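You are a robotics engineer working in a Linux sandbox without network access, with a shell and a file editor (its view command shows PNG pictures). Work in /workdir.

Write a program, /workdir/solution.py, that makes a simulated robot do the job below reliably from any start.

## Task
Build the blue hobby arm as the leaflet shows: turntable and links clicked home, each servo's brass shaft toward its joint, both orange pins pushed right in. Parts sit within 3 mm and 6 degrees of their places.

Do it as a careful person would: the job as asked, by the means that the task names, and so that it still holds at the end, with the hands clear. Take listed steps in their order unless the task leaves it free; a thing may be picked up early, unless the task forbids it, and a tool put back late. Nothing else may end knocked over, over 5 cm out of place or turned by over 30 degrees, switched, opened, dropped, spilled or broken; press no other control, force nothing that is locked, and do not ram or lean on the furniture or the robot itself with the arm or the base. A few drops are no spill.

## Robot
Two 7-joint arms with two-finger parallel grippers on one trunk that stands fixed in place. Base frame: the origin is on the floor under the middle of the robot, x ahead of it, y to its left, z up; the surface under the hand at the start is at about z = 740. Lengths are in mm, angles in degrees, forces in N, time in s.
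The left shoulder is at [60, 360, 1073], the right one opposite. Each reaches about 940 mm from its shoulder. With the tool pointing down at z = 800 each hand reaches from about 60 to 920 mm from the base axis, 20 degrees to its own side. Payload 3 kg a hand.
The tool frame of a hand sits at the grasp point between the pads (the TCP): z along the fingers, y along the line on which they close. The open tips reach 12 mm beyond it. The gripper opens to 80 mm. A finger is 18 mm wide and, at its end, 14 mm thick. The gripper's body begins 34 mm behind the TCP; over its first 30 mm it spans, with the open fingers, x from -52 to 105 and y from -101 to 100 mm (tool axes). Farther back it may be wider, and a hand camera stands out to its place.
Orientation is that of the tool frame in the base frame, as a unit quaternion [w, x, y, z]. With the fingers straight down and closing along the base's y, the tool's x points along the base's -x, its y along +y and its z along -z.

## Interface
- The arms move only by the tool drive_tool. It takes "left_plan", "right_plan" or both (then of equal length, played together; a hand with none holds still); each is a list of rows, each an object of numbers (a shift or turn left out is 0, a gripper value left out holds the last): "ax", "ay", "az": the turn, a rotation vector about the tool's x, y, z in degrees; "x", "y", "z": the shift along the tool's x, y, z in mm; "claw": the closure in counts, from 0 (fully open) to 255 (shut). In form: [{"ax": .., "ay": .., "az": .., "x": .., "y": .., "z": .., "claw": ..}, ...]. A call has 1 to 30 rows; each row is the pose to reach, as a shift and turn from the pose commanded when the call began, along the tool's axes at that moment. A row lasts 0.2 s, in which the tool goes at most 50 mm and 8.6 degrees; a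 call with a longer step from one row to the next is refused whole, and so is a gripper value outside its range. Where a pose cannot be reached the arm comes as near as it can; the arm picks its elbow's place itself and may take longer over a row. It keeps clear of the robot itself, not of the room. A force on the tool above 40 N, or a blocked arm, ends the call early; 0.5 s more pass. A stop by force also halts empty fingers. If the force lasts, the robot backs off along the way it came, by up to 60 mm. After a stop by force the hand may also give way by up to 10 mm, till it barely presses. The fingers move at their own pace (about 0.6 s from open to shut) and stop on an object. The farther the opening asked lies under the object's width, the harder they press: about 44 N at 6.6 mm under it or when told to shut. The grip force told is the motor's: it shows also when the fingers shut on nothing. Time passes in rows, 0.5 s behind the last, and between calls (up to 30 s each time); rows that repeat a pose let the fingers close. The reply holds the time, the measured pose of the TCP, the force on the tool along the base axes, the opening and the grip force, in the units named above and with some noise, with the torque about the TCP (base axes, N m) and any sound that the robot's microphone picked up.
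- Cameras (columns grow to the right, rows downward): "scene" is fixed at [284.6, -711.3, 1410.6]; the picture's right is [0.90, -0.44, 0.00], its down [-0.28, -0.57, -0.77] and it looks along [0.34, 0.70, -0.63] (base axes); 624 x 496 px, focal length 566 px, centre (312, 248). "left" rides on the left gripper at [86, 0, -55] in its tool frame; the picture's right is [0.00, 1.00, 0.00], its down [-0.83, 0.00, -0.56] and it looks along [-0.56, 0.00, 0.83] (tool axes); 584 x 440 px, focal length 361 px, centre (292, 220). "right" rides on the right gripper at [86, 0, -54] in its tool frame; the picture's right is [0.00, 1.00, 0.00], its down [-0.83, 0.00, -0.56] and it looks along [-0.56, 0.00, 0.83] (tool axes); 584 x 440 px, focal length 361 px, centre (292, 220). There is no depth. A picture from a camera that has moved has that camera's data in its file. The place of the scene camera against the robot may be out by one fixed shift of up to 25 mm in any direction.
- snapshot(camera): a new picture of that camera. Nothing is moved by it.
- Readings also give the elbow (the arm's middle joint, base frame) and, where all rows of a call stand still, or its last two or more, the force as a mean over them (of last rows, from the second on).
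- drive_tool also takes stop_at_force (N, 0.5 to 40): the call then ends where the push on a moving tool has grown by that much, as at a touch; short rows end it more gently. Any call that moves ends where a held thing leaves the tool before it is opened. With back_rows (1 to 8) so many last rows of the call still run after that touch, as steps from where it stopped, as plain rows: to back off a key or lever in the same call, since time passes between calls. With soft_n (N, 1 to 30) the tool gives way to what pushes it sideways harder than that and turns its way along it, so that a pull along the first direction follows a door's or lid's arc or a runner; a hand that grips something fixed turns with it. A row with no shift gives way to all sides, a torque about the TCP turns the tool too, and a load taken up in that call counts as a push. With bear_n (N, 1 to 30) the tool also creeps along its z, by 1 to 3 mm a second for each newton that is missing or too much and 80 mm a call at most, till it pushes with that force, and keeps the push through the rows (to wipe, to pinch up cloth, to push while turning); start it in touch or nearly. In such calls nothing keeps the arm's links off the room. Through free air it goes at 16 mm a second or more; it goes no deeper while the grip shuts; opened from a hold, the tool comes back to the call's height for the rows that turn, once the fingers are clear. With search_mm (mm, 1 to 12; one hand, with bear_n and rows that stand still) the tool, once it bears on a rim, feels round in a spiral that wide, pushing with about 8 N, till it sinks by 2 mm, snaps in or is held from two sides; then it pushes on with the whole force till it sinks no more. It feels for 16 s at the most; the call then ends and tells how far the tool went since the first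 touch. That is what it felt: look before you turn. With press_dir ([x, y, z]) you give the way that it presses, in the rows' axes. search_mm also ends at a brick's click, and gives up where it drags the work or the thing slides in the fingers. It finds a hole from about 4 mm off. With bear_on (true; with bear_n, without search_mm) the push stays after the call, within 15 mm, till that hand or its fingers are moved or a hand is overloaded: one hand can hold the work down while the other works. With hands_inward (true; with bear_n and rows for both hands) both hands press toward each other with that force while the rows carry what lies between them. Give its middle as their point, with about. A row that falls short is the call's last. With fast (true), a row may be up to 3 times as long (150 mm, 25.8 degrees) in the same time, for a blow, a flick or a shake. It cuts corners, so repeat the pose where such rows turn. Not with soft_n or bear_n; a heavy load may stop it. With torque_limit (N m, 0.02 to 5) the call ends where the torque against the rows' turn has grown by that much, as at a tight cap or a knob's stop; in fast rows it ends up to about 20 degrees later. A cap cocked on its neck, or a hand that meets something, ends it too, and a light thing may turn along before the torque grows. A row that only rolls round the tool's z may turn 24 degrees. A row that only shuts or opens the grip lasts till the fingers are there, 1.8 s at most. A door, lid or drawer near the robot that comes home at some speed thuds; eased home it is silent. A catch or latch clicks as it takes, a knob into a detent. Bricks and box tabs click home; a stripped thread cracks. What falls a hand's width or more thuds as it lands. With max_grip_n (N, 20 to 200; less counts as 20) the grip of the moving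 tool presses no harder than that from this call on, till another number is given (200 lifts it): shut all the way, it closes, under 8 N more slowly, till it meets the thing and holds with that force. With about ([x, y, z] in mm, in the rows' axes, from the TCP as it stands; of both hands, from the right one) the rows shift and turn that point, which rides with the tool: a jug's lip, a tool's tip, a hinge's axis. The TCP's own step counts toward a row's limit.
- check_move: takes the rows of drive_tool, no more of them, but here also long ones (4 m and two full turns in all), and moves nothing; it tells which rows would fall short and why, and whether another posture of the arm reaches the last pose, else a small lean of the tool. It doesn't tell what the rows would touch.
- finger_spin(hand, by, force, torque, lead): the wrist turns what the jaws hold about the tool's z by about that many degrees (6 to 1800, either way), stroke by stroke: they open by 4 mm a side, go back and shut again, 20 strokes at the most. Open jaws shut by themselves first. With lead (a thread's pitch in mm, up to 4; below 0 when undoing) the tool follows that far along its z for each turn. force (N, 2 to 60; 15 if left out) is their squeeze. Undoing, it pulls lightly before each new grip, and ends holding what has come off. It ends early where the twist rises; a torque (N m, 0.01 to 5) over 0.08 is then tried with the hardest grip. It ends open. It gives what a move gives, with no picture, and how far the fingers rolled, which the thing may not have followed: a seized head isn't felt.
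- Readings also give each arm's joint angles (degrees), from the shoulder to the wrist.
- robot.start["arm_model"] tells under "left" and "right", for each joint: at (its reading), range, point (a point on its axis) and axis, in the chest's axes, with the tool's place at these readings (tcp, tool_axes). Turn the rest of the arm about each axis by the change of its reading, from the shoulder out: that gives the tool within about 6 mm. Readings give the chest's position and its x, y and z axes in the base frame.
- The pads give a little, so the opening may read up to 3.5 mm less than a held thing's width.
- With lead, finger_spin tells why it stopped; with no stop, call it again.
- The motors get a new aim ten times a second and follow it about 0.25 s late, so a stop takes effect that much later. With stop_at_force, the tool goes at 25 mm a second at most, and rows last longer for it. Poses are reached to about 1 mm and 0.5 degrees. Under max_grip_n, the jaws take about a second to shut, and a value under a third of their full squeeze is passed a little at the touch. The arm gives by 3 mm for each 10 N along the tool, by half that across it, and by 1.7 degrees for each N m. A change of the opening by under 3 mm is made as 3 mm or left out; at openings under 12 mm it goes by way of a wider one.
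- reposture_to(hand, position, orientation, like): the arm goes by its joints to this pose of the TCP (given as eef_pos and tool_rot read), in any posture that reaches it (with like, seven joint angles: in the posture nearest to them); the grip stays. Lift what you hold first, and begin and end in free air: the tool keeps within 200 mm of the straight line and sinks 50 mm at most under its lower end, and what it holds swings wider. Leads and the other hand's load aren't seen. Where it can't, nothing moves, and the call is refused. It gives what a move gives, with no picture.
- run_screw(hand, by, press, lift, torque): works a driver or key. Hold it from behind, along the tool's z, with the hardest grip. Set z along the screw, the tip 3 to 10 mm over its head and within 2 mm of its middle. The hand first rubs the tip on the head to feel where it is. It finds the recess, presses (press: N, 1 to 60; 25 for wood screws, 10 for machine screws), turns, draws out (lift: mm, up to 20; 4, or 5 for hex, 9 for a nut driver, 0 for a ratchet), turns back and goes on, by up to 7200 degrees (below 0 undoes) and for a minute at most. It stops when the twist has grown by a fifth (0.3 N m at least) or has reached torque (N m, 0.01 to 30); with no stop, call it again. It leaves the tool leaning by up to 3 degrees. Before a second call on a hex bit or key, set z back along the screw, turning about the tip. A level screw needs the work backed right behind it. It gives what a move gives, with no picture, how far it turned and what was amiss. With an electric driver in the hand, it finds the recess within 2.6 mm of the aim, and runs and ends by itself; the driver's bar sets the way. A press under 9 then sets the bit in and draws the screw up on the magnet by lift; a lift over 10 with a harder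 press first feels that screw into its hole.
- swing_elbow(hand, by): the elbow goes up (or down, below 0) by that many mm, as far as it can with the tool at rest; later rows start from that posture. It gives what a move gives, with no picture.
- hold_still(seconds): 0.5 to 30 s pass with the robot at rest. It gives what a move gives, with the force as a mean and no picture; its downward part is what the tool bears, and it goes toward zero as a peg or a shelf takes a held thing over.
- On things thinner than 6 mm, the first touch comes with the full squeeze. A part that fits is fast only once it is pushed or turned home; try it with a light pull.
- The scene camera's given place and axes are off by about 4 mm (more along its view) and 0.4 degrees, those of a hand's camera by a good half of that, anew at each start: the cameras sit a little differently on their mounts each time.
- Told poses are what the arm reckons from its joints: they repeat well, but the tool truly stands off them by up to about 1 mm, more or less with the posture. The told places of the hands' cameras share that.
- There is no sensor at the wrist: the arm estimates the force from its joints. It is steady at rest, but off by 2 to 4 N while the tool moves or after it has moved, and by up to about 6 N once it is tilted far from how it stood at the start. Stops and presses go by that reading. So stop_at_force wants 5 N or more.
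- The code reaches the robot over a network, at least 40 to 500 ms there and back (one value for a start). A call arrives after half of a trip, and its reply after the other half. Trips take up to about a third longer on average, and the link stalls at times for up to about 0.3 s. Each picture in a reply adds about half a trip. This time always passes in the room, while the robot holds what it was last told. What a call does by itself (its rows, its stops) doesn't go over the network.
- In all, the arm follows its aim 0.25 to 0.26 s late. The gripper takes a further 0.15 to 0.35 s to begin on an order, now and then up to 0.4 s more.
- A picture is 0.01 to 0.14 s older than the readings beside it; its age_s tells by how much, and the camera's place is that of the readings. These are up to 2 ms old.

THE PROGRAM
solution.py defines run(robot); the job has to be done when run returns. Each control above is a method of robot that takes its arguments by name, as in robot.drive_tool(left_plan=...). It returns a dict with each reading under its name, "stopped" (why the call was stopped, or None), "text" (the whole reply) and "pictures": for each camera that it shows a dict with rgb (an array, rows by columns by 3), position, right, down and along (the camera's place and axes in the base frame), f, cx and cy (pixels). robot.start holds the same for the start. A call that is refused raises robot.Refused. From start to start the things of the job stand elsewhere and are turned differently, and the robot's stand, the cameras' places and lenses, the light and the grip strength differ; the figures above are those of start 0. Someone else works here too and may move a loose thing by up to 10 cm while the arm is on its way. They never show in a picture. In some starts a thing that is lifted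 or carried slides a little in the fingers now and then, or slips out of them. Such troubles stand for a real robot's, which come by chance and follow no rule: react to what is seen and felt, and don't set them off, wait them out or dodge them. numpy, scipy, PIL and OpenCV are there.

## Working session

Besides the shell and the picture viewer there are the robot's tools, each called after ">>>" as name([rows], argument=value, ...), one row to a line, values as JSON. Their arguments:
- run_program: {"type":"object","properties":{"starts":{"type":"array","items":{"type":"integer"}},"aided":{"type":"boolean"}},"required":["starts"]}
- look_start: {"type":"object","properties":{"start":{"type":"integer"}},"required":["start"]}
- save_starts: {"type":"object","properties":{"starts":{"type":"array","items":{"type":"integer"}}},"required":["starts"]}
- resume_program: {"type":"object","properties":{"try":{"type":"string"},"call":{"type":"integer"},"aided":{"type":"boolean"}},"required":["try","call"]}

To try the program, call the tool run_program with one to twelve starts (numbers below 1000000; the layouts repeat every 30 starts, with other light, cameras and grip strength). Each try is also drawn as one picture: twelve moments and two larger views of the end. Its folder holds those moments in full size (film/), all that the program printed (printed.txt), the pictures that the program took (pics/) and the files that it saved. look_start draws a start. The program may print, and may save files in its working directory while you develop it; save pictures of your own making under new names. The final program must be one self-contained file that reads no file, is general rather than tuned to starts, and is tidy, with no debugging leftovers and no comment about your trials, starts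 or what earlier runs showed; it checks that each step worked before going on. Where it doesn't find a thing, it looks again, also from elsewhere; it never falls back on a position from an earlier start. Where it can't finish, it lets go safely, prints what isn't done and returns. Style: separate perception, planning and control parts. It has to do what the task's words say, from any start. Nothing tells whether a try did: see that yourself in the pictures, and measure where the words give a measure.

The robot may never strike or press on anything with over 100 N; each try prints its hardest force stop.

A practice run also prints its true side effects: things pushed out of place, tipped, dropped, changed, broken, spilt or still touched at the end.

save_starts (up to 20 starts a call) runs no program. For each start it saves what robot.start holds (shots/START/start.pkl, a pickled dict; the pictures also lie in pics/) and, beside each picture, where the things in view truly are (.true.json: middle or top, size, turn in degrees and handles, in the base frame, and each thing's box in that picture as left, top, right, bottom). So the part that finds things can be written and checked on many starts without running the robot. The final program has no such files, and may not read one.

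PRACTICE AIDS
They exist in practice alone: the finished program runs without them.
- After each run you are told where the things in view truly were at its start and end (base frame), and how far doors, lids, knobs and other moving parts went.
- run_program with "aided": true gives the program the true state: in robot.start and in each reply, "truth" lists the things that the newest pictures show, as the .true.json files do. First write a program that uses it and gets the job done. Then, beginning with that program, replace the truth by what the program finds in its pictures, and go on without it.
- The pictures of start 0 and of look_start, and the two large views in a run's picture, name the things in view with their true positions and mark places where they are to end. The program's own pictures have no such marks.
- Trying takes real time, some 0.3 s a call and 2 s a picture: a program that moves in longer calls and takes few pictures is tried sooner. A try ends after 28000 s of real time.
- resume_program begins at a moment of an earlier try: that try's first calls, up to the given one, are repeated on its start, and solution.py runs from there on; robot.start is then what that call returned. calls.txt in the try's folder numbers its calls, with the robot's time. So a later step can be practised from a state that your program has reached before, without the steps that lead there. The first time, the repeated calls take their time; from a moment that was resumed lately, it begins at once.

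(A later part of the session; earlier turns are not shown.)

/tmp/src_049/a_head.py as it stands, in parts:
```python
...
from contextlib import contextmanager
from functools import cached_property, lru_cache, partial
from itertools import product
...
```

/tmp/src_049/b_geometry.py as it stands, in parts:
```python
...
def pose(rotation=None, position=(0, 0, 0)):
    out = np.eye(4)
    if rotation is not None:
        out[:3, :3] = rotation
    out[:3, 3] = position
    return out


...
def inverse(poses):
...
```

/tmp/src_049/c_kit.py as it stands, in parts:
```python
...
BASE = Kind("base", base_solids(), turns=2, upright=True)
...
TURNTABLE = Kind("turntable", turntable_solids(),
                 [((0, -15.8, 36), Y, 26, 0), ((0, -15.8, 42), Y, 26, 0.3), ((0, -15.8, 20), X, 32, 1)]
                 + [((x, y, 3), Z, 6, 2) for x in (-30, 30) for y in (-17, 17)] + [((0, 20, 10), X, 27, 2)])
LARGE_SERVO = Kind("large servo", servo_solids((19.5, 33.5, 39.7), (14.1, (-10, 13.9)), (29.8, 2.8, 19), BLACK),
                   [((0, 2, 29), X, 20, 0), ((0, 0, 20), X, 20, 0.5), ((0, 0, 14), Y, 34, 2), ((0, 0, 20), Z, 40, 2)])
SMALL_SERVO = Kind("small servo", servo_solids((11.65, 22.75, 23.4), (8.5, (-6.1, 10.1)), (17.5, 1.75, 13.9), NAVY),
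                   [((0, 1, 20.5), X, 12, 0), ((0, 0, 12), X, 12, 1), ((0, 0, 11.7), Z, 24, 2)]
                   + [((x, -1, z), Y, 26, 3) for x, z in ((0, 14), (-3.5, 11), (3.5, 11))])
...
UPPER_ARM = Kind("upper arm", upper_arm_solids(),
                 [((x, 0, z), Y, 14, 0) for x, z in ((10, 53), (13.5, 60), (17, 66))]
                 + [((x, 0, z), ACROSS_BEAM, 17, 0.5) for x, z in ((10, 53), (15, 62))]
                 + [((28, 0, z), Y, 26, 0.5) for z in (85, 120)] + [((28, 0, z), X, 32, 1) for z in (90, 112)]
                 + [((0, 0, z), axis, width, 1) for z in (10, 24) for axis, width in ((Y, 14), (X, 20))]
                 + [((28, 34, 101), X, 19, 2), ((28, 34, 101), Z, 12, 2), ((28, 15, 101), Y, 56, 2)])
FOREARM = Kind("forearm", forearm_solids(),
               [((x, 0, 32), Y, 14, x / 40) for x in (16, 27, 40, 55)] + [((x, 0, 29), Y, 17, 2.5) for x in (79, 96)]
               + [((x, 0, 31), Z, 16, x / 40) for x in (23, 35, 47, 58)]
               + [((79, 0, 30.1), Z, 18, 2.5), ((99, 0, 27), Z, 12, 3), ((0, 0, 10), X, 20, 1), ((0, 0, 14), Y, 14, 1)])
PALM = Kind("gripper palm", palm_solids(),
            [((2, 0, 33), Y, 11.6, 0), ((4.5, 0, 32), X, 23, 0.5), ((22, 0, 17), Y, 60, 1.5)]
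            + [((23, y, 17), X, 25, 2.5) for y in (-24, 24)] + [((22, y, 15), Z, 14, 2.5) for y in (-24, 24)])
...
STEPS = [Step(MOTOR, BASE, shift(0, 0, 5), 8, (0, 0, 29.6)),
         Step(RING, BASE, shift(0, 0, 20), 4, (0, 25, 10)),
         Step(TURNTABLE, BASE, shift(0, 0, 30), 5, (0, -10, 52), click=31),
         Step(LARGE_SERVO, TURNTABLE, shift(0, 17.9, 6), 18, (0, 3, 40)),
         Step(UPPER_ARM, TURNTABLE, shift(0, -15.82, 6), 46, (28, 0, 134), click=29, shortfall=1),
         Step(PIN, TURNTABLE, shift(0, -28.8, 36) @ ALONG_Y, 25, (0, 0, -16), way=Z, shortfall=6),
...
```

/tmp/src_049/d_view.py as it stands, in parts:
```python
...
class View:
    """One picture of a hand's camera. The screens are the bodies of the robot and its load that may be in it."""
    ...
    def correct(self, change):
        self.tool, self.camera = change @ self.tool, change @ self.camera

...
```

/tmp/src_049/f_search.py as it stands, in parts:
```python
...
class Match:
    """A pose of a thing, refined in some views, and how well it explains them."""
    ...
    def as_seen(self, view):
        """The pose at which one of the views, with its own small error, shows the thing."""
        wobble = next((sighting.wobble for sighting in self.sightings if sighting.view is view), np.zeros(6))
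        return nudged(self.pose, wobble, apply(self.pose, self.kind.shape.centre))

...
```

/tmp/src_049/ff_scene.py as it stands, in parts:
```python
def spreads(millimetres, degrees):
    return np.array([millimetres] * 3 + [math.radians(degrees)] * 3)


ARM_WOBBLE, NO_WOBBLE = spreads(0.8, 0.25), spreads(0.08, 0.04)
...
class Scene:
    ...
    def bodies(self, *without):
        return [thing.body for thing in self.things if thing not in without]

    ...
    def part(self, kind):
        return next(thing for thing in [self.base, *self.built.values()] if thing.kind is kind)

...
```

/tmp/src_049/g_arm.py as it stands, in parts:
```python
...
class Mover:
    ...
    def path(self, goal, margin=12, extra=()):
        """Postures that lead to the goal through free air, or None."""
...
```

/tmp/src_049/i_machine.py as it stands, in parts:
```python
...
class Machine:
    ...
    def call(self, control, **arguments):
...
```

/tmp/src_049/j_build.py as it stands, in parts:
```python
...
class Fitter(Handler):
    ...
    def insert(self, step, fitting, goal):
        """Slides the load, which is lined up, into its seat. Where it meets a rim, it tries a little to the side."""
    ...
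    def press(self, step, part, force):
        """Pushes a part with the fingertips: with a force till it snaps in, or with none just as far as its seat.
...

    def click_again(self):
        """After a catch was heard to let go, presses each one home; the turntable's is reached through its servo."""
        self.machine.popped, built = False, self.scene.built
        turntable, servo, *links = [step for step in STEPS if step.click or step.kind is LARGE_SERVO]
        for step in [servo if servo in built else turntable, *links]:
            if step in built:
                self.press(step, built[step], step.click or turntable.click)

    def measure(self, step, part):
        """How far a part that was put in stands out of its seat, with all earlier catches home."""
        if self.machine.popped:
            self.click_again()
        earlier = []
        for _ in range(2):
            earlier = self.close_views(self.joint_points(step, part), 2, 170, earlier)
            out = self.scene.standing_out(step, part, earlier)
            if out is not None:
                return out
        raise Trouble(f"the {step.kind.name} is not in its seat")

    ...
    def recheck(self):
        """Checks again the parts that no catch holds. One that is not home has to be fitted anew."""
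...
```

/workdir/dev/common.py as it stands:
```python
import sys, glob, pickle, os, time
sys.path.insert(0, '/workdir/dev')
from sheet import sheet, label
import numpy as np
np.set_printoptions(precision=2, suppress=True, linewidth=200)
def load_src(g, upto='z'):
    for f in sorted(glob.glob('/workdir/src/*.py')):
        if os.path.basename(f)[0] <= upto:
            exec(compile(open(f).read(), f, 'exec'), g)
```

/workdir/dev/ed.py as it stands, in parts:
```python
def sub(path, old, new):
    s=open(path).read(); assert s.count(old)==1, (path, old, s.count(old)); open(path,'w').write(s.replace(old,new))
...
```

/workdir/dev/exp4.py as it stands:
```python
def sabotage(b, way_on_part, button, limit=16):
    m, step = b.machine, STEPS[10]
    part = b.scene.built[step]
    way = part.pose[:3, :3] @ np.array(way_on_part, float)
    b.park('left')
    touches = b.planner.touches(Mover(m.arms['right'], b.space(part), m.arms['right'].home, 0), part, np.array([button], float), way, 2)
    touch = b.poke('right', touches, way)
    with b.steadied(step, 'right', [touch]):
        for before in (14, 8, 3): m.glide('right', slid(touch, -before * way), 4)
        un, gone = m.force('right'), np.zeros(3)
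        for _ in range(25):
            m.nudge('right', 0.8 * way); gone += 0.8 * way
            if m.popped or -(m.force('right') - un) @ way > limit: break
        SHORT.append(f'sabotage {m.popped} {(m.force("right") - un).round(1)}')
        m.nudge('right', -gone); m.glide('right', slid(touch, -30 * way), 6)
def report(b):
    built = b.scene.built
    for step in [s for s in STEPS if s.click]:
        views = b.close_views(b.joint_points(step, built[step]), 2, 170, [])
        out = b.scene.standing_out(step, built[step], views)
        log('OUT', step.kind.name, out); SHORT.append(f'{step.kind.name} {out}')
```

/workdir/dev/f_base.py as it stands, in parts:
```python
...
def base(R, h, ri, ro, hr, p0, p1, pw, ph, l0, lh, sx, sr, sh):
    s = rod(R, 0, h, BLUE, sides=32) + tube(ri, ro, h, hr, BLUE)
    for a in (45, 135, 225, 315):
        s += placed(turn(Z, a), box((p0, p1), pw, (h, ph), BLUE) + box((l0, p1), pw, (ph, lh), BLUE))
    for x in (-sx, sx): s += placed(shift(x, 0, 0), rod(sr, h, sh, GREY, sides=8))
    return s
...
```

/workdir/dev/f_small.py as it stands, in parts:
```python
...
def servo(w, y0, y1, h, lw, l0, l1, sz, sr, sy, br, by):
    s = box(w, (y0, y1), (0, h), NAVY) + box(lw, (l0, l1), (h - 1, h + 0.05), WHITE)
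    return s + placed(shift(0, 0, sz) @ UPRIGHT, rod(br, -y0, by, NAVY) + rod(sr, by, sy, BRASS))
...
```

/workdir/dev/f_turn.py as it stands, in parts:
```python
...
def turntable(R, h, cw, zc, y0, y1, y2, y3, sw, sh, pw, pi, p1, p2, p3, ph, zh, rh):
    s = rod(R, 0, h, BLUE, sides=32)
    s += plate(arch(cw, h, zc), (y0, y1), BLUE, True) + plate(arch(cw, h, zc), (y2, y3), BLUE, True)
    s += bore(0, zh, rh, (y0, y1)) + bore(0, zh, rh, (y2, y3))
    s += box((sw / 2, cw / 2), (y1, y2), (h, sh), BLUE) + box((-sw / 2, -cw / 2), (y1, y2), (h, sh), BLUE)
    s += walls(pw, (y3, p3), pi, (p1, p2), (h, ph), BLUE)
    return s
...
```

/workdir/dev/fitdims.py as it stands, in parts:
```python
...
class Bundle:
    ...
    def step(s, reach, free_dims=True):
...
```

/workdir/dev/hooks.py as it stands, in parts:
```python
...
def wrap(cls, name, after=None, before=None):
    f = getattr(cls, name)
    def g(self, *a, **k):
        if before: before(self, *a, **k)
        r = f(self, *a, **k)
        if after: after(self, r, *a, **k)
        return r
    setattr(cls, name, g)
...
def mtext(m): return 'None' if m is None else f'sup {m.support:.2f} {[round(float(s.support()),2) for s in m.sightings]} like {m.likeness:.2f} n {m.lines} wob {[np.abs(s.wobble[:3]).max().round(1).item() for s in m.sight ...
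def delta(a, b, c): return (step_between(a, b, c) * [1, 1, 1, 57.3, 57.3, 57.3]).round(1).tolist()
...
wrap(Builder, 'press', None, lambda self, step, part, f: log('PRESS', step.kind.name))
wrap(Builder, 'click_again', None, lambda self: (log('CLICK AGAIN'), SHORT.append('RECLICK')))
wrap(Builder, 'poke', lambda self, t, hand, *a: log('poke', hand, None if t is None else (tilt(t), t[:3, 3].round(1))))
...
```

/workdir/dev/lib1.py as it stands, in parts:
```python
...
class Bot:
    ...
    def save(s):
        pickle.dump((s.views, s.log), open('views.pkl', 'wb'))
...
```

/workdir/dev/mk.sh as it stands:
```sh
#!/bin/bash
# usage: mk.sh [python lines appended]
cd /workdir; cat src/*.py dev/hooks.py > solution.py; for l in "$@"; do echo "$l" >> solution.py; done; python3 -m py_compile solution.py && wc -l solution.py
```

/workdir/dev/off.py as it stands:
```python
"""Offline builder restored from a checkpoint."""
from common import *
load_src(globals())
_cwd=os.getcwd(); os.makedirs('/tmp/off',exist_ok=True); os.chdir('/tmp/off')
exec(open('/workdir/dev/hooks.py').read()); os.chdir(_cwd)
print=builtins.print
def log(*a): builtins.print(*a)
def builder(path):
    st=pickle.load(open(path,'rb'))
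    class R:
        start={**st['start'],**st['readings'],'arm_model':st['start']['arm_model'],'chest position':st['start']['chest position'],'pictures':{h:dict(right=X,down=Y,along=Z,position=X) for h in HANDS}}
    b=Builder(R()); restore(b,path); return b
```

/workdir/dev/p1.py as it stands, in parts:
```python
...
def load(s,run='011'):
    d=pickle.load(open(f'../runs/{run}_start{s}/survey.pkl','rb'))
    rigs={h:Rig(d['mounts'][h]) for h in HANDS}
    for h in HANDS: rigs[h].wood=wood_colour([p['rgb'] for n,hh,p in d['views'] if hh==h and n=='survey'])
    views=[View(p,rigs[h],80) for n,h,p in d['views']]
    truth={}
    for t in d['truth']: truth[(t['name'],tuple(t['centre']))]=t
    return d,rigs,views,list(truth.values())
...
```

```bash
cd /workdir; cut -c1-150 runs/059_start147/log.txt | head -150
```

```text
[904 3s]     drive r {} [628.7, -133.3, 985.5] F [0.5, -3.2, -2.3] w 0.0 
[905 3s] poke right (1, array([ 626.1, -111.7,  938.6]))
[906 7s]     drive l {} [329.7, 579.6, 1129.5] F [0.4, -2.4, -1.3] w 0.0 
[908 8s] poke left (60, array([622.7,  49. , 789.9]))
[909 8s]     drive l {} [622.2, 48.9, 792.7] F [1.6, -0.5, 0.7] w 0.0 
[910 10s]     drive l {'bear_n': 22} [622.7, 48.7, 789.9] F [-5.7, 2.4, 22.4] w 0.0 
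[911 11s]     drive r {} [625.8, -112.0, 953.0] F [-1.3, -2.1, -0.6] w 0.0 
[912 13s]     drive r {} [626.3, -111.1, 946.5] F [-1.4, -1.9, -0.5] w 0.0 
[913 14s]     drive r {} [625.8, -111.7, 941.6] F [-1.0, -1.5, 0.4] w 0.0 
[914 15s]     drive r {} [626.4, -111.4, 940.4] F [-1.1, -1.7, 0.1] w 0.0 
[915 16s]     drive r {} [625.9, -111.3, 939.9] F [-1.0, -1.3, 0.4] w 0.0 
[916 17s]     drive r {} [625.9, -110.9, 939.6] F [-0.9, -1.4, 0.0] w 0.0 
[917 18s]     drive r {} [626.3, -111.2, 939.2] F [-0.6, -0.8, 2.4] w 0.0 
[918 20s]     drive r {} [626.2, -111.2, 939.2] F [-0.4, -1.4, 3.1] w 0.0 
[919 21s]     drive r {} [626.3, -111.3, 939.1] F [-0.6, -1.8, 4.8] w 0.0 
[920 22s]     drive r {} [625.9, -111.3, 935.2] F [-0.3, -1.3, 0.4] w 0.0 heard: pop
[921 24s]     drive r {} [626.1, -111.4, 941.2] F [-0.3, -2.6, -1.2] w 0.0 heard: pop
[922 25s]     drive r {} [625.3, -111.6, 968.7] F [1.1, -2.7, -2.8] w 0.0 
[923 26s]     drive l {} [622.6, 49.1, 819.3] F [1.8, -1.2, -0.5] w 0.0 
[923 26s] CLICK AGAIN
[923 26s] PRESS large servo
[926 30s]     drive r {} [626.1, -111.3, 968.3] F [1.0, -2.5, -2.5] w 0.0 
[926 45s] poke right None
[929 49s]     drive l {} [329.5, 579.8, 1129.8] F [1.0, -0.7, -1.3] w 0.0 
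[931 50s] poke left (30, array([641.3,  12.9, 831.1]))
[932 51s] anchor turntable sup 0.57 [0.57] like 0.93 n 86 wob [0.4] [0.1, -0.2, -0.0, 0.0, 0.0, -0.0]
[933 51s]     drive l {} [642.3, 13.2, 845.1] F [1.0, -0.6, 0.0] w 0.0 
[934 52s]     drive l {} [641.6, 12.0, 838.7] F [1.9, -1.0, -0.6] w 0.0 
[935 52s]     drive l {} [642.1, 11.4, 834.2] F [1.3, -0.8, 0.3] w 0.0 
[936 52s]     drive l {} [641.8, 11.8, 833.1] F [1.5, -0.8, 0.6] w 0.0 
[937 53s]     drive l {} [642.0, 11.6, 831.6] F [1.8, -1.6, 0.4] w 0.0 
[938 53s]     drive l {} [642.0, 11.6, 831.1] F [2.0, -1.7, 1.9] w 0.0 
[939 54s]     drive l {} [642.0, 11.6, 831.1] F [1.0, -1.4, 4.9] w 0.0 
[940 55s]     drive l {} [642.3, 11.4, 831.1] F [-0.2, -1.7, 7.1] w 0.0 
[941 56s]     drive l {} [642.3, 11.4, 831.1] F [-1.3, -1.6, 8.9] w 0.0 
[942 57s]     drive l {} [642.3, 11.4, 831.1] F [-2.1, -1.2, 10.9] w 0.0 
[943 58s]     drive l {} [642.3, 11.5, 831.1] F [-3.0, -1.0, 12.9] w 0.0 
[944 59s]     drive l {} [642.4, 11.5, 831.1] F [-3.7, -0.8, 14.8] w 0.0 
[945 60s]     drive l {} [642.3, 11.5, 831.1] F [-2.5, -2.3, 18.0] w 0.0 
[946 61s]     drive l {} [642.3, 11.5, 831.1] F [-3.2, -2.0, 20.0] w 0.0 
[947 62s]     drive l {} [642.3, 11.6, 831.0] F [-3.8, -1.8, 21.9] w 0.0 
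[948 63s]     drive l {} [642.3, 11.6, 831.0] F [-4.7, -1.4, 23.9] w 0.0 
[949 65s]     drive l {} [642.3, 11.6, 831.0] F [-5.1, 0.2, 27.6] w 0.0 
[950 66s]     drive l {} [642.3, 11.6, 831.0] F [-5.8, 0.3, 29.5] w 0.0 
[951 67s]     drive l {} [642.3, 11.6, 831.0] F [-3.7, -1.3, 30.8] w 0.0 
[952 68s]     drive l {} [642.3, 11.7, 831.0] F [-4.6, -1.0, 32.6] w 0.0 
[952 68s] CREEP 6.2/0.4 [-5.9, -0.2, 32.3] 
[953 69s]     drive l {} [642.2, 11.8, 834.1] F [1.0, -1.3, 0.0] w 0.0 
[954 70s]     drive l {} [642.1, 11.8, 861.2] F [1.2, -1.0, -1.0] w 0.0 
[954 70s] PRESS upper arm
[957 73s]     drive r {} [330.6, -579.9, 1129.4] F [-0.1, -1.7, -1.9] w 0.0 
[959 74s] poke right (0, array([603.9, -13.2, 922.2]))
[960 74s] anchor turntable sup 0.65 [0.65] like 0.89 n 413 wob [0.2] [-0.1, -0.1, -0.1, -0.0, -0.1, 0.1]
[961 75s]     drive r {} [604.3, -13.0, 935.9] F [0.1, 0.2, 0.9] w 0.0 
[962 75s]     drive r {} [603.4, -13.3, 929.3] F [0.4, -0.9, 1.1] w 0.0 
[963 76s]     drive r {} [603.4, -13.0, 924.3] F [0.5, -0.6, 1.3] w 0.0 
[964 76s]     drive r {} [603.4, -13.2, 923.2] F [0.8, -0.4, 1.1] w 0.0 
[965 76s]     drive r {} [603.2, -13.2, 922.3] F [0.7, -0.5, 1.1] w 0.0 
[966 77s]     drive r {} [603.4, -13.1, 921.9] F [1.1, -1.2, 3.2] w 0.0 
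[967 78s]     drive r {} [603.7, -13.1, 921.9] F [1.1, -1.7, 5.4] w 0.0 
[968 78s]     drive r {} [603.7, -12.8, 921.9] F [0.9, -2.8, 9.0] w 0.0 
[969 79s]     drive r {} [604.0, -13.0, 922.1] F [0.5, -2.9, 10.8] w 0.0 
[970 80s]     drive r {} [603.7, -13.2, 922.0] F [0.9, -2.1, 12.4] w 0.0 
[971 81s]     drive r {} [604.1, -13.0, 922.1] F [0.0, -3.4, 14.4] w 0.0 
[972 81s]     drive r {} [604.0, -13.1, 922.0] F [0.1, -2.8, 15.8] w 0.0 
[973 82s]     drive r {} [604.5, -12.8, 922.1] F [-1.0, -4.1, 17.4] w 0.0 
[974 83s]     drive r {} [604.6, -11.9, 921.9] F [-0.9, -2.7, 20.5] w 0.0 heard: snap
[974 83s] CREEP 6.5/1.7 [-1.4, -2.1, 19.2] snap
[975 84s]     drive r {} [603.2, -13.4, 924.6] F [0.8, 0.1, -1.6] w 0.0 
[976 84s]     drive r {} [603.8, -12.9, 951.4] F [0.1, -1.2, -1.5] w 0.0 
[976 84s] PRESS forearm
[977 87s]     drive r {} [603.7, -12.9, 951.3] F [0.0, -1.3, -1.4] w 0.0 
[978 87s] poke right (15, array([602.6, -45.5, 917.1]))
[979 88s] anchor upper arm sup 0.81 [0.81] like 1.00 n 123 wob [0.4] [0.2, -0.0, -0.2, 0.0, -0.4, -0.0]
[980 91s]     drive l {} [330.0, 579.8, 1130.1] F [1.5, -0.8, -1.1] w 0.0 
[982 93s] poke left (60, array([622.8,  48.7, 789.8]))
[983 93s]     drive l {} [622.4, 49.3, 792.1] F [1.9, 0.1, -0.1] w 0.0 
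[984 95s]     drive l {'bear_n': 22} [623.4, 49.1, 789.7] F [-3.5, 0.9, 23.1] w 0.0 
[985 96s]     drive r {} [603.6, -45.6, 930.6] F [0.7, -2.0, -1.3] w 0.0 
[986 97s]     drive r {} [603.0, -46.4, 924.1] F [1.7, -1.7, -0.5] w 0.0 
[987 99s]     drive r {} [603.3, -46.0, 919.0] F [1.9, -1.9, -0.5] w 0.0 
[988 100s]     drive r {} [603.0, -46.0, 918.9] F [2.7, -2.3, 1.1] w 0.0 
[989 102s]     drive r {} [603.2, -46.0, 918.8] F [1.6, -1.9, 3.1] w 0.0 
[990 103s]     drive r {} [603.3, -45.9, 918.7] F [0.7, -2.7, 6.9] w 0.0 
[991 104s]     drive r {} [603.5, -45.8, 918.7] F [1.1, -4.1, 8.9] w 0.0 
[992 106s]     drive r {} [603.5, -45.8, 918.6] F [0.4, -4.8, 11.0] w 0.0 
[993 107s]     drive r {} [603.6, -45.8, 918.6] F [-0.2, -5.3, 13.0] w 0.0 
[994 109s]     drive r {} [603.7, -45.8, 918.5] F [-0.9, -5.9, 14.9] w 0.0 
[995 110s]     drive r {} [603.9, -46.0, 918.4] F [-1.5, -6.6, 16.9] w 0.0 
[996 112s]     drive r {} [603.5, -46.1, 917.4] F [0.0, -5.2, 17.2] w 0.0 heard: snap
[996 112s] CREEP 7.2/0.3 [-1.9, -3.3, 17.7] snap
[997 113s]     drive r {} [603.5, -46.4, 919.0] F [2.1, -2.3, -1.1] w 0.0 
[998 115s]     drive r {} [603.0, -45.5, 946.4] F [1.4, -3.0, -2.0] w 0.0 
[999 116s]     drive l {} [622.0, 48.9, 818.8] F [1.6, -0.7, -1.6] w 0.0 
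[1009 125s] anchor base sup 0.77 [0.76, 0.78] like 0.86 n 773 wob [0.5, 0.3] [0.0, 0.0, -0.0, -0.0, -0.0, 0.0]
[1009 125s] misplacement out/aside/angle [0.3  0.07 0.31]
[1009 125s] OUT turntable 0.2977905395514533
[1016 133s] anchor turntable sup 0.64 [0.66, 0.58] like 0.94 n 786 wob [0.2, 0.1] [0.1, 0.1, -0.0, -0.0, -0.1, -0.0]
[1016 133s] misplacement out/aside/angle [-0.08  0.23  0.41]
[1016 133s] OUT upper arm -0.08243922952365779
[1023 140s] anchor upper arm sup 0.77 [0.75, 0.8] like 0.98 n 798 wob [0.7, 0.5] [-0.1, -0.0, 0.2, -0.1, -0.1, -0.3]
[1023 140s] misplacement out/aside/angle [0.09 0.29 0.54]
[1023 140s] OUT forearm 0.090604807140231
```

```bash
cd /workdir/dev; export OMP_NUM_THREADS=1 OPENBLAS_NUM_THREADS=1; ls ../runs/059_start147/pics | grep png | sort -n | tr '\n' ' '; cat > q7.py <<'E'
from off import *
import json
b=builder('/workdir/runs/050_start147/cp901.pkl'); sc=b.scene
def pic(path):
    d=json.load(open(path[:-4]+'.json')); d['rgb']=np.array(Image.open(path).convert('RGB')); return d
names=sorted([os.path.basename(p)[:-4] for p in glob.glob(f'/workdir/runs/059_start147/pics/*t.png')],key=lambda n:int(n.split('_')[0]))
ims=[]
for run,n in (('049_start147','998_right'),('059_start147',names[-7]),('051_start147','1004_right')):
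    h=n.split('_')[1]; v=View(pic(f'/workdir/runs/{run}/pics/{n}.png'),b.machine.rigs[h],0)
    print(run,n,v.eye)
    m=Match(BASE,sc.base.pose,[v],sc.bodies(sc.base),slack=spreads(.02,.02),wobble=ARM_WOBBLE)
    v.correct(m.pose@inverse(m.as_seen(v)))
    for k in (TURNTABLE,UPPER_ARM,FOREARM,PALM,SMALL_SERVO,LARGE_SERVO):
        t=sc.part(k); m=Match(k,t.pose,[v],sc.bodies(t),slack=spreads(1.5,2),wobble=NO_WOBBLE)
        print('  ',k.name,mtext(m),delta(t.pose,m.pose,t.centre))
    ims.append(cv2.resize(v.rgb[::-1,::-1][60:440,150:520],None,fx=1.6,fy=1.6,interpolation=cv2.INTER_CUBIC))
Image.fromarray(np.hstack(ims)).save('/workdir/m.png')
E
python3 q7.py
```

```text
977_left.png 1006_right.png 1025_right.png 1051_left.png 1056_left.png 1060_left.png 1063_left.png 1068_right.png 1070_right.png 049_start147 998_right [ 578.06 -110.92 1024.61]
   turntable sup 0.63 [0.63] like 1.00 n 274 wob [0.0] [-0.2, 0.1, 0.1, -0.6, -0.9, 0.6]
   upper arm sup 0.81 [0.81] like 0.87 n 100 wob [0.0] [-0.1, -0.1, 0.7, 0.2, -0.1, 0.1]
   forearm sup 0.81 [0.81] like 1.00 n 190 wob [0.0] [-0.0, 0.8, 0.5, 0.1, 0.6, -0.2]
   gripper palm sup 0.76 [0.76] like 0.72 n 425 wob [0.0] [-0.3, -0.0, 0.6, -0.1, 0.9, -0.3]
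   small servo sup 0.00 [] like 0.75 n 0 wob [] [0.0, -0.0, -0.0, 0.0, 0.0, 0.0]
   large servo sup 0.67 [0.67] like 0.83 n 44 wob [0.0] [-0.3, 0.1, -0.1, -0.3, -0.4, -0.2]
059_start147 1025_right [ 588.84 -113.52 1024.42]
   turntable sup 0.63 [0.63] like 1.00 n 293 wob [0.0] [-0.2, -0.1, -0.1, -0.6, -0.5, 0.1]
   upper arm sup 0.82 [0.82] like 1.00 n 126 wob [0.0] [0.7, 0.3, -0.9, 0.1, -0.8, -0.1]
   forearm sup 0.76 [0.76] like 1.00 n 192 wob [0.0] [-0.5, -0.0, -0.1, 0.1, -2.7, -1.0]
   gripper palm sup 0.77 [0.77] like 0.71 n 411 wob [0.0] [-1.5, 0.7, 0.8, -0.2, 0.8, -1.9]
   small servo sup 0.67 [0.67] like 0.89 n 34 wob [0.0] [-0.2, -0.2, -0.3, 0.2, 0.0, -0.3]
   large servo sup 0.73 [0.73] like 0.83 n 61 wob [0.0] [-0.5, 0.3, 0.0, -0.3, -0.4, -0.2]
051_start147 1004_right [ 589.03 -114.02 1024.71]
   turntable sup 0.64 [0.64] like 1.00 n 295 wob [0.0] [-0.2, -0.1, -0.1, -0.5, -0.5, 0.3]
   upper arm sup 0.74 [0.74] like 1.00 n 126 wob [0.0] [1.0, 0.3, -0.8, 0.1, -1.0, 0.2]
   forearm sup 0.78 [0.78] like 1.00 n 174 wob [0.0] [0.8, -0.3, -0.1, 0.3, -3.4, 0.2]
   gripper palm sup 0.77 [0.77] like 0.71 n 403 wob [0.0] [0.6, 0.2, -0.3, -0.1, 0.9, -0.3]
   small servo sup 0.68 [0.68] like 0.92 n 31 wob [0.0] [0.4, -0.4, -0.1, 0.3, 0.2, -0.2]
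   large servo sup 0.80 [0.8] like 0.82 n 61 wob [0.0] [-0.3, 0.1, -0.0, -0.2, -0.5, -0.1]
```

View /workdir/m.png

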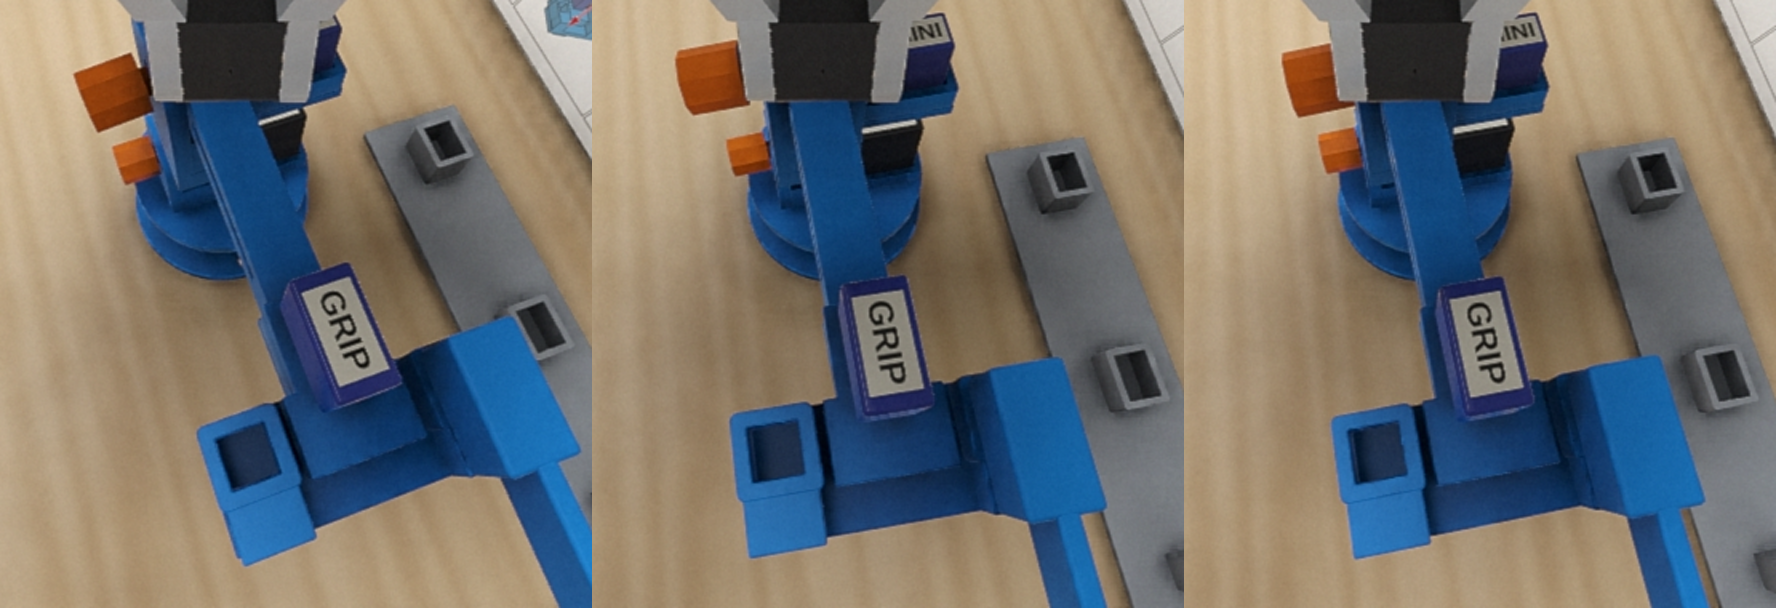

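```bash
cd /workdir; cat > dev/exp5.py <<'E'
HEARD = []
def _heard(self, r, control, **k):
    for l in r['text'].split('\n'):
        if l.startswith('heard'): SHORT.append(l[7:])
wrap(Machine, 'call', _heard)
wrap(Builder, 'press', None, lambda self, step, part, f: SHORT.append('>' + step.kind.name[:5]))
def EXPERIMENT(b):
    global HOLD_DOWN_SPOTS
    all_spots = HOLD_DOWN_SPOTS
    for i in (2, 2, 1, 0, 2):
        HOLD_DOWN_SPOTS = all_spots
        sabotage(b, (0,0,-1), (0,0,25.3))
        HOLD_DOWN_SPOTS = [all_spots[1][i:i + 1], all_spots[0][i:i + 1]]
        b.click_again()
        if b.machine.popped: break
    b.machine.call('snapshot', camera='scene')
E
dev/mk.sh "RESUME='/workdir/runs/050_start147/cp901.pkl'" "$(cat dev/exp4.py dev/exp5.py)"
```

```text
2976 solution.py
```

>>> resume_program(try="049_start147", call=882)

```text
start 147: the program ran to its end; ended at 2732 s after 402 calls; force stops 0; side effects: none; picture: runs/060_start147/film.png
truly, at the start (base frame, mm): base motor middle [615.0, 213.0, 755.0], turned -37.0 degrees; ring bearing middle [492.0, 87.0, 745.0], turned -75.0 degrees; large servo middle [720.0, 138.0, 760.0], turned -3.0 degrees; small servo middle [528.0, -19.0, 752.0], turned -122.0 degrees; gripper palm middle [663.0, -329.0, 756.0], turned -68.0 degrees; gripper finger middle [474.0, -271.0, 749.0], turned 104.0 degrees; gripper finger middle [787.0, -229.0, 749.0], turned -91.0 degrees; joint pin middle [556.0, -59.0, 748.0], turned -92.0 degrees; joint pin middle [594.0, -175.0, 748.0], turned -70.0 degrees; turntable middle [516.0, 203.0, 766.0], turned 113.0 degrees; upper arm link middle [741.0, -23.0, 760.0], turned 160.0 degrees; forearm link middle [661.0, -198.0, 748.0], turned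 85.0 degrees; finger stand middle [565.0, -255.0, 747.0], turned -90.0 degrees; screw pack middle [555.0, 445.0, 748.0], turned -98.0 degrees; link stand middle [735.0, -135.0, 753.0], turned -90.0 degrees; target cup middle [545.0, -410.0, 762.0], turned 90.0 degrees
truly, at the end (base frame, mm): large servo middle [638.0, 15.0, 797.0], turned -90.0 degrees; small servo middle [632.0, -13.0, 888.0], turned -90.0 degrees; gripper palm middle [604.0, -106.0, 909.0], turned -90.0 degrees; gripper finger middle [474.0, -271.0, 749.0], turned 104.0 degrees; gripper finger middle [626.0, -131.0, 915.0], turned -90.0 degrees; joint pin middle [594.0, 15.0, 807.0], turned -92.0 degrees; joint pin middle [589.0, -14.0, 895.0], turned -85.0 degrees; turntable middle [620.0, 15.0, 797.0], turned -90.0 degrees; upper arm link middle [619.0, -2.0, 844.0], turned -90.0 degrees; forearm link middle [604.0, -60.0, 885.0], turned -90.0 degrees; link stand middle [735.0, -135.0, 753.0], turned -90.0 degrees; finger stand middle [565.0, -255.0, 747.0], turned -90.0 degrees; hobby arm leaflet middle [913.0, -51.0, 873.0], turned -91.0 degrees; target cup middle [655.0, -410.0, 762.0], turned 90.0 degrees; target cup middle [545.0, -410.0, 762.0], turned 90.0 degrees
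1303 calls 458s; pop, pop; sabotage True [ 1.7 -0.2  1. ]; RECLICK; >large; >upper; snap; >forea; snap; pop; sabotage True [0.6 1.2 1.6]; RECLICK; >large; >upper; snap; >forea; pop; sabotage True [-0.4  0.5  1.9]; RECLICK; >large; >upper; snap; >forea; pop; sabotage True [ 0.4 -2.2  2.5]; RECLICK; >large; >upper; snap; pop; >forea
```

```bash
cd /workdir; awk '/PRESS upper arm/{n++} n==4' runs/060_start147/log.txt | cut -c1-150 | head -60; awk '/PRESS upper arm/{n++} n==3' runs/060_start147/log.txt | cut -c1-150 | head -22 | tail -14
```

```text
[1252 389s] PRESS upper arm
[1253 392s]     drive r {} [642.9, 12.8, 862.0] F [0.6, -3.0, -1.6] w 0.0 
[1255 393s] poke right (0, array([603.4, -13.6, 921.6]))
[1256 394s] anchor turntable sup 0.66 [0.66] like 0.83 n 410 wob [0.4] [-0.0, 0.2, -0.0, 0.2, -0.1, -0.2]
[1257 394s]     drive r {} [603.5, -13.0, 934.9] F [0.2, -1.7, -0.5] w 0.0 
[1258 395s]     drive r {} [603.0, -14.2, 929.8] F [-0.4, -2.1, -0.6] w 0.0 
[1259 395s]     drive r {} [602.5, -13.3, 923.9] F [0.3, -3.4, -0.9] w 0.0 
[1260 395s]     drive r {} [603.2, -14.2, 923.1] F [-0.1, -3.1, -1.0] w 0.0 
[1261 396s]     drive r {} [602.1, -13.5, 922.2] F [0.4, -3.3, -1.0] w 0.0 
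[1262 397s]     drive r {} [603.8, -13.3, 922.1] F [-0.2, -4.1, 2.6] w 0.0 
[1263 397s]     drive r {} [603.9, -13.3, 922.1] F [-1.5, -4.6, 4.8] w 0.0 
[1264 398s]     drive r {} [604.0, -13.3, 922.1] F [-2.3, -4.9, 6.6] w 0.0 
[1265 399s]     drive r {} [604.1, -13.2, 922.1] F [-2.8, -5.4, 8.4] w 0.0 
[1266 399s]     drive r {} [604.1, -13.3, 922.0] F [-2.2, -5.2, 9.9] w 0.0 
[1267 400s]     drive r {} [604.1, -13.1, 922.0] F [-1.9, -6.3, 11.7] w 0.0 
[1268 401s]     drive r {} [604.0, -13.3, 922.0] F [-1.5, -5.9, 14.8] w 0.0 
[1269 401s]     drive r {} [604.2, -13.1, 922.0] F [-3.3, -7.7, 17.1] w 0.0 
[1270 402s]     drive r {} [604.1, -13.2, 921.9] F [-2.6, -6.7, 18.5] w 0.0 
[1271 403s]     drive r {} [604.0, -12.2, 922.0] F [-2.9, -5.4, 20.1] w 0.0 heard: snap
[1271 403s] CREEP 6.1/1.5 [-3.2, -2.0, 21.0] snap
[1272 404s]     drive r {} [603.3, -13.6, 924.0] F [0.4, -2.3, -0.6] w 0.0 heard: pop
[1273 405s]     drive r {} [602.7, -13.5, 951.3] F [-1.0, -1.3, -0.6] w 0.0 
[1273 405s] PRESS forearm
[1274 407s]     drive r {} [602.7, -13.5, 951.2] F [-1.0, -1.2, -0.7] w 0.0 
[1275 408s] poke right (15, array([602.2, -45.5, 917. ]))
[1276 408s] anchor upper arm sup 0.73 [0.73] like 0.89 n 122 wob [0.4] [0.0, 0.0, 0.2, -0.2, 0.1, 0.4]
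[1277 410s]     drive l {} [329.8, 579.7, 1129.9] F [0.7, -1.5, -0.3] w 0.0 
[1279 411s] poke left (45, array([620.5,  50.4, 791.1]))
[1280 411s]     drive l {} [620.8, 50.2, 794.0] F [0.9, -0.3, 0.5] w 0.0 
[1281 414s]     drive l {'bear_n': 22} [622.1, 50.4, 790.2] F [-2.7, 2.4, 21.9] w 0.0 
[1282 416s]     drive r {} [602.6, -45.4, 931.5] F [1.1, -1.8, -1.6] w 0.0 
[1283 417s]     drive r {} [602.0, -46.4, 924.1] F [0.8, -1.4, -0.5] w 0.0 
[1284 419s]     drive r {} [602.7, -46.0, 922.2] F [-1.2, -3.4, 4.6] w 0.0 
[1285 421s]     drive r {} [603.0, -45.9, 922.3] F [-1.9, -4.2, 5.5] w 0.0 
[1286 423s]     drive r {} [603.5, -46.3, 921.9] F [-2.9, -5.2, 7.4] w 0.0 
[1287 425s]     drive r {} [603.4, -46.8, 921.6] F [-2.6, -6.3, 9.6] w 0.0 
[1288 427s]     drive r {} [603.5, -47.0, 921.4] F [-3.7, -8.2, 13.2] w 0.0 
[1289 429s]     drive r {} [603.6, -47.2, 921.3] F [-3.8, -8.1, 13.2] w 0.0 
[1290 431s]     drive r {} [603.6, -47.6, 921.0] F [-4.4, -9.0, 15.1] w 0.0 
[1291 433s]     drive r {} [603.4, -48.2, 920.5] F [-4.5, -10.2, 17.4] w 0.0 
[1292 435s]     drive r {} [603.3, -49.0, 919.7] F [-3.9, -11.4, 18.4] w 0.0 
[1293 437s]     drive r {} [603.2, -50.7, 918.8] F [-5.4, -12.1, 20.8] w 0.0 
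[1294 439s]     drive r {} [602.7, -51.7, 918.2] F [-3.9, -12.4, 21.3] w 0.0 
[1295 442s]     drive r {} [602.6, -52.1, 917.9] F [-4.6, -13.0, 22.4] w 0.0 
[1296 444s]     drive r {} [602.6, -52.7, 917.3] F [-4.9, -13.2, 24.4] w 0.0 
[1297 447s]     drive r {} [602.7, -52.8, 917.2] F [-5.6, -13.5, 26.4] w 0.0 
[1298 449s]     drive r {} [602.5, -53.0, 917.1] F [-4.7, -12.3, 27.2] w 0.0 
[1299 451s]     drive r {} [602.4, -53.1, 917.0] F [-3.4, -11.1, 28.2] w 0.0 
[1299 451s] CREEP 6.8/7.5 [-2.2, -7.7, 23.6] 
[1300 454s]     drive r {} [603.5, -45.6, 921.5] F [-0.1, -3.5, 2.0] w 0.0 
[1301 456s]     drive r {} [601.7, -45.9, 945.9] F [2.0, -1.4, -1.4] w 0.0 
[1302 458s]     drive l {} [619.3, 49.5, 818.6] F [0.7, -0.5, -0.6] w 0.0 
[1163 294s]     drive r {} [603.1, -13.0, 922.4] F [0.2, -2.7, 1.0] w 0.0 
[1164 294s]     drive r {} [603.2, -13.0, 922.0] F [0.1, -3.1, 2.3] w 0.0 
[1165 295s]     drive r {} [603.3, -13.2, 922.0] F [-0.1, -2.1, 4.3] w 0.0 
[1166 296s]     drive r {} [603.4, -13.1, 922.0] F [-1.1, -3.6, 6.4] w 0.0 
[1167 297s]     drive r {} [603.2, -13.2, 921.9] F [-0.5, -2.6, 7.8] w 0.0 
[1168 298s]     drive r {} [603.4, -13.2, 921.9] F [-1.2, -3.3, 11.5] w 0.0 
[1169 299s]     drive r {} [604.1, -13.4, 921.7] F [-1.7, -3.9, 13.2] w 0.0 
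[1170 300s]     drive r {} [604.1, -13.5, 921.7] F [-2.3, -4.1, 14.9] w 0.0 
[1171 300s]     drive r {} [604.3, -13.5, 921.7] F [-2.8, -4.4, 16.8] w 0.0 
[1172 301s]     drive r {} [604.3, -13.5, 921.6] F [-3.8, -5.1, 18.6] w 0.0 
[1173 302s]     drive r {} [604.4, -13.2, 921.5] F [-5.1, -5.8, 22.0] w 0.0 heard: snap
[1173 302s] CREEP 5.3/1.1 [-4.9, -2.3, 21.2] snap
[1174 303s]     drive r {} [603.6, -13.9, 924.5] F [-0.2, -3.3, -1.6] w 0.0 
[1175 304s]     drive r {} [603.0, -12.9, 951.1] F [-0.5, -1.5, -3.1] w 0.0 
```

```bash
cd /workdir; grep -n "levers\|\.cost(" src/*.py; python3 - <<'E'
import sys; sys.path.insert(0,'dev')
from ed import *
p='src/j_build.py'
sub(p,'''    def click_again(self):
        """After a catch was heard to let go, presses each one home; the turntable's is reached through its servo."""
        self.machine.popped, built = False, self.scene.built
        turntable, servo, *links = [step for step in STEPS if step.click or step.kind is LARGE_SERVO]
        for step in [servo if servo in built else turntable, *links]:
            if step in built:
                self.press(step, built[step], step.click or turntable.click)
''','''    def click_again(self):
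        """After a catch was heard to let go, presses each one home from the bottom up, and begins anew if another
        lets go meanwhile. The turntable's is reached through its servo."""
        machine, built = self.machine, self.scene.built
        turntable, servo, *links = [step for step in STEPS if step.click or step.kind is LARGE_SERVO]
        for _ in range(4):
            waiting = [servo if servo in built else turntable, *links] * machine.popped
            machine.popped = False
            for step in waiting:
                if step in built and not machine.popped:
                    self.press(step, built[step], step.click or turntable.click)
''')
sub(p,'''        if self.machine.popped:
            self.click_again()
        earlier = []''','''        self.click_again()
        earlier = []''')
E
```

```text
src/c_kit.py:259:        self.levers = parent in (UPPER_ARM, FOREARM, PALM)
src/c_kit.py:260:        self.touch = 5.5 if not self.levers else 4.0 if parent is UPPER_ARM and kind is not PIN else 3.0
src/c_kit.py:263:        """Work high on the arm levers at the turntable's catch; the left hand is best placed to hold it down."""
src/c_kit.py:264:        return 2.0 * (self.levers and hand == "left")
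src/f_search.py:154:            costs = self.cost(template, tries)
src/f_search.py:158:            costs = np.column_stack([costs, self.cost(template, joint)])
src/h_plan.py:285:            access.cost += 0.6 * (1 - along @ way) + 1.5 * max(SIDE[hand] * along[1], 0) + step.cost(hand)
src/j_build.py:355:        for spots in HOLD_DOWN_SPOTS if step.levers else ():
src/j_build.py:409:        costs = {hand: step.cost(hand) + touches[hand][0][0] for hand in HANDS if touches[hand]}
src/j_build.py:432:            end = slid(touch, (out + (6 if force else -0.2 * step.levers)) * way)
```

```bash
cd /workdir; cat src/a_head.py; python3 - <<'E'
import sys; sys.path.insert(0,'dev')
from ed import *
sub('src/c_kit.py','''        return 2.0 * (self.levers and hand == "left")
''','''        return 2.0 * (self.levers and hand == "left")

    def laden(self):
        """The step as it is done over with more parts on top; the upper arm then levers as well."""
        step = copy(self)
        step.levers |= self.kind is UPPER_ARM
        return step
''')
sub('src/j_build.py','self.press(step, built[step], step.click or turntable.click)','self.press(step.laden(), built[step], step.click or turntable.click)')
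sub('src/a_head.py','from functools','from copy import copy\nfrom functools')
E
cat > dev/exp5.py <<'E'
def _heard(self, r, control, **k):
    for l in r['text'].split('\n'):
        if l.startswith('heard'): SHORT.append(l[7:])
wrap(Machine, 'call', _heard)
wrap(Builder, 'press', None, lambda self, step, part, f: SHORT.append('>' + step.kind.name[:5]))
def EXPERIMENT(b):
    for i in range(8):
        sabotage(b, (0,0,-1), (0,0,25.3))
        b.click_again()
        if b.machine.popped: break
        if i % 2: b.recheck()
    b.machine.call('snapshot', camera='scene')
E
sed -i "s/SHORT.append(f'sabotage .*/SHORT.append('|')/" dev/exp4.py; sed -i "s/wrap(Builder, 'click_again', None, lambda self: (log('CLICK AGAIN'), SHORT.append('RECLICK')))/wrap(Builder, 'click_again', None, lambda self: self.machine.popped and (log('CLICK AGAIN'), SHORT.append('RECLICK')))/" dev/hooks.py
dev/mk.sh "RESUME='/workdir/runs/050_start147/cp901.pkl'" "$(cat dev/exp4.py dev/exp5.py)"
```

```text
"""Builds the blue hobby arm of the leaflet with a two-armed robot.

The file has five parts: geometry, the kit's shapes, perception, planning and
control. Lengths are in mm, forces in N and angles in degrees unless a name
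says otherwise. A pose is a 4 x 4 matrix.
"""
import math
from collections import Counter
from contextlib import contextmanager
from functools import cached_property, lru_cache, partial
from itertools import product

import cv2
import numpy as np
from scipy import ndimage
from scipy.sparse.csgraph import dijkstra
from scipy.spatial import ConvexHull, cKDTree
from scipy.spatial.transform import Rotation
2982 solution.py
```

>>> resume_program(try="049_start147", call=882)

```text
start 147: the program ran to its end; ended at 4155 s after 1041 calls; force stops 1, the hardest at 40 N; side effects: none; picture: runs/061_start147/film.png
truly, at the start (base frame, mm): base motor middle [615.0, 213.0, 755.0], turned -37.0 degrees; ring bearing middle [492.0, 87.0, 745.0], turned -75.0 degrees; large servo middle [720.0, 138.0, 760.0], turned -3.0 degrees; small servo middle [528.0, -19.0, 752.0], turned -122.0 degrees; gripper palm middle [663.0, -329.0, 756.0], turned -68.0 degrees; gripper finger middle [474.0, -271.0, 749.0], turned 104.0 degrees; gripper finger middle [787.0, -229.0, 749.0], turned -91.0 degrees; joint pin middle [556.0, -59.0, 748.0], turned -92.0 degrees; joint pin middle [594.0, -175.0, 748.0], turned -70.0 degrees; turntable middle [516.0, 203.0, 766.0], turned 113.0 degrees; upper arm link middle [741.0, -23.0, 760.0], turned 160.0 degrees; forearm link middle [661.0, -198.0, 748.0], turned 85.0 degrees; finger stand middle [565.0, -255.0, 747.0], turned -90.0 degrees; screw pack middle [555.0, 445.0, 748.0], turned -98.0 degrees; link stand middle [735.0, -135.0, 753.0], turned -90.0 degrees; target cup middle [545.0, -410.0, 762.0], turned 90.0 degrees
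truly, at the end (base frame, mm): large servo middle [638.0, 15.0, 796.0], turned -90.0 degrees; small servo middle [633.0, -13.0, 887.0], turned -90.0 degrees; gripper palm middle [605.0, -106.0, 908.0], turned -90.0 degrees; gripper finger middle [474.0, -271.0, 749.0], turned 104.0 degrees; gripper finger middle [626.0, -131.0, 914.0], turned -90.0 degrees; joint pin middle [594.0, 15.0, 806.0], turned -93.0 degrees; joint pin middle [594.0, -13.0, 894.0], turned -86.0 degrees; turntable middle [620.0, 15.0, 796.0], turned -90.0 degrees; upper arm link middle [619.0, -2.0, 843.0], turned -90.0 degrees; forearm link middle [604.0, -61.0, 884.0], turned -90.0 degrees; link stand middle [735.0, -135.0, 753.0], turned -90.0 degrees; finger stand middle [565.0, -255.0, 747.0], turned -90.0 degrees; hobby arm leaflet middle [913.0, -51.0, 873.0], turned -91.0 degrees; target cup middle [655.0, -410.0, 762.0], turned 90.0 degrees; target cup middle [545.0, -410.0, 762.0], turned 90.0 degrees; target cup middle [655.0, -490.0, 762.0], turned 90.0 degrees
truly, parts that move: white spares box right side turns from 90 (shut) to 0 (open) degrees: -0 at the start, -0 to -0 on the way, -0 at the end; white spares box right back ear turns from 90 (shut) to 0 (open) degrees: 0 at the start, 0 to 0 on the way, 0 at the end; white spares box inner wall turns from 90 (shut) to 0 (open) degrees: -0 at the start, -0 to -0 on the way, -0 at the end; white spares box wall top turns from 90 (shut) to 0 (open) degrees: -0 at the start, -0 to -0 on the way, -0 at the end; white spares box right front ear turns from 90 (shut) to 0 (open) degrees: -0 at the start, -0 to -0 on the way, -0 at the end
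1942 calls 1312s; pop, pop; |; RECLICK; >large; >upper; snap; >forea; snap; pop; |; RECLICK; >large; >upper; snap; >forea; >joint; pop; |; RECLICK; >large; >upper; snap; >forea; pop; |; RECLICK; >large; >upper; snap; >forea; pop; |; RECLICK; >large; >upper; snap; >forea; pop; |; RECLICK; >large; >upper; snap; >forea; >joint; pop; |; RECLICK; >large; >upper; snap; >forea; pop; |; RECLICK; >large; >upper; snap; >forea
```

```bash
cd /workdir; grep -n "stopped" -B4 -A4 runs/061_start147/log.txt | cut -c1-230 | head -30; grep "CREEP" runs/061_start147/log.txt | awk '{$1="";$2="";$3="";print}' | tr '\n' ';'
```

```text
15-[919 22s]     drive r {} [626.2, -111.6, 938.9] F [0.6, -1.6, 4.4] w 0.0 
16-[920 23s]     drive r {} [626.2, -111.6, 938.9] F [0.6, -1.6, 4.4] w 0.0 
17-[921 25s]     drive r {} [626.3, -111.7, 938.8] F [0.1, -1.9, 6.1] w 0.0 
18-[922 26s]     drive r {} [626.2, -109.2, 938.6] F [1.3, -1.5, 0.2] w 0.0 heard: pop, pop
19:[923 27s]     drive r {} [627.2, -111.4, 935.3] F [0.7, -2.5, -0.2] w 0.0 stops so far: 1, the hardest at 40 N|stopped in row 1 (left hand): the force on the tool passed its limit at 40 N (the readings are from after the stop);
20-[924 29s]     drive r {} [625.5, -111.3, 967.8] F [0.9, -0.9, -2.4] w 0.0 stops so far: 1, the hardest at 40 N
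21-[925 30s]     drive l {} [623.5, 48.7, 827.2] F [1.1, -1.3, -1.5] w 0.0 stops so far: 1, the hardest at 40 N
22-[925 30s] CLICK AGAIN
23-[925 30s] PRESS large servo
   6.8/0.6 [-4.0, 1.8, 32.5];   6.6/1.3 [-5.0, -3.2, 20.8] snap;   6.8/1.0 [-4.4, -4.0, 17.9] snap;   5.8/0.5 [-1.7, -4.2, 31.2];   5.5/1.3 [-3.6, -0.8, 19.8] snap;   6.8/0.2 [-3.2, -3.2, 24.1];   -0.1/0.5 [-0.8, -0.6, 0.6];   6.7/0.5 [-5.6, -4.6, 32.7];   5.8/1.3 [-4.3, -2.0, 21.8] snap;   6.9/0.4 [-3.9, -3.1, 23.9];   6.7/0.6 [-4.7, -4.6, 33.3];   5.5/1.0 [-4.6, -2.5, 22.2] snap;   6.6/0.2 [-5.2, -3.0, 26.2];   6.3/0.5 [-3.4, -4.6, 32.7];   6.2/1.1 [-2.6, -2.4, 22.0] snap;   6.6/0.7 [-4.6, -3.9, 23.2];   5.5/0.2 [-4.9, -4.4, 31.6];   5.2/1.2 [-3.5, 1.6, 20.1] snap;   6.9/0.5 [-5.1, -3.3, 23.1];   0.3/0.3 [-4.1, -0.6, 2.4];   6.5/0.2 [-3.8, -3.0, 31.3];   5.5/1.4 [-4.7, -2.3, 22.5] snap;   6.9/0.8 [-3.5, -4.1, 23.3];   6.0/0.7 [-4.8, -5.4, 31.6];   5.6/0.7 [-4.8, -2.6, 22.7] snap;   7.2/0.2 [-4.7, -4.5, 23.8];
```

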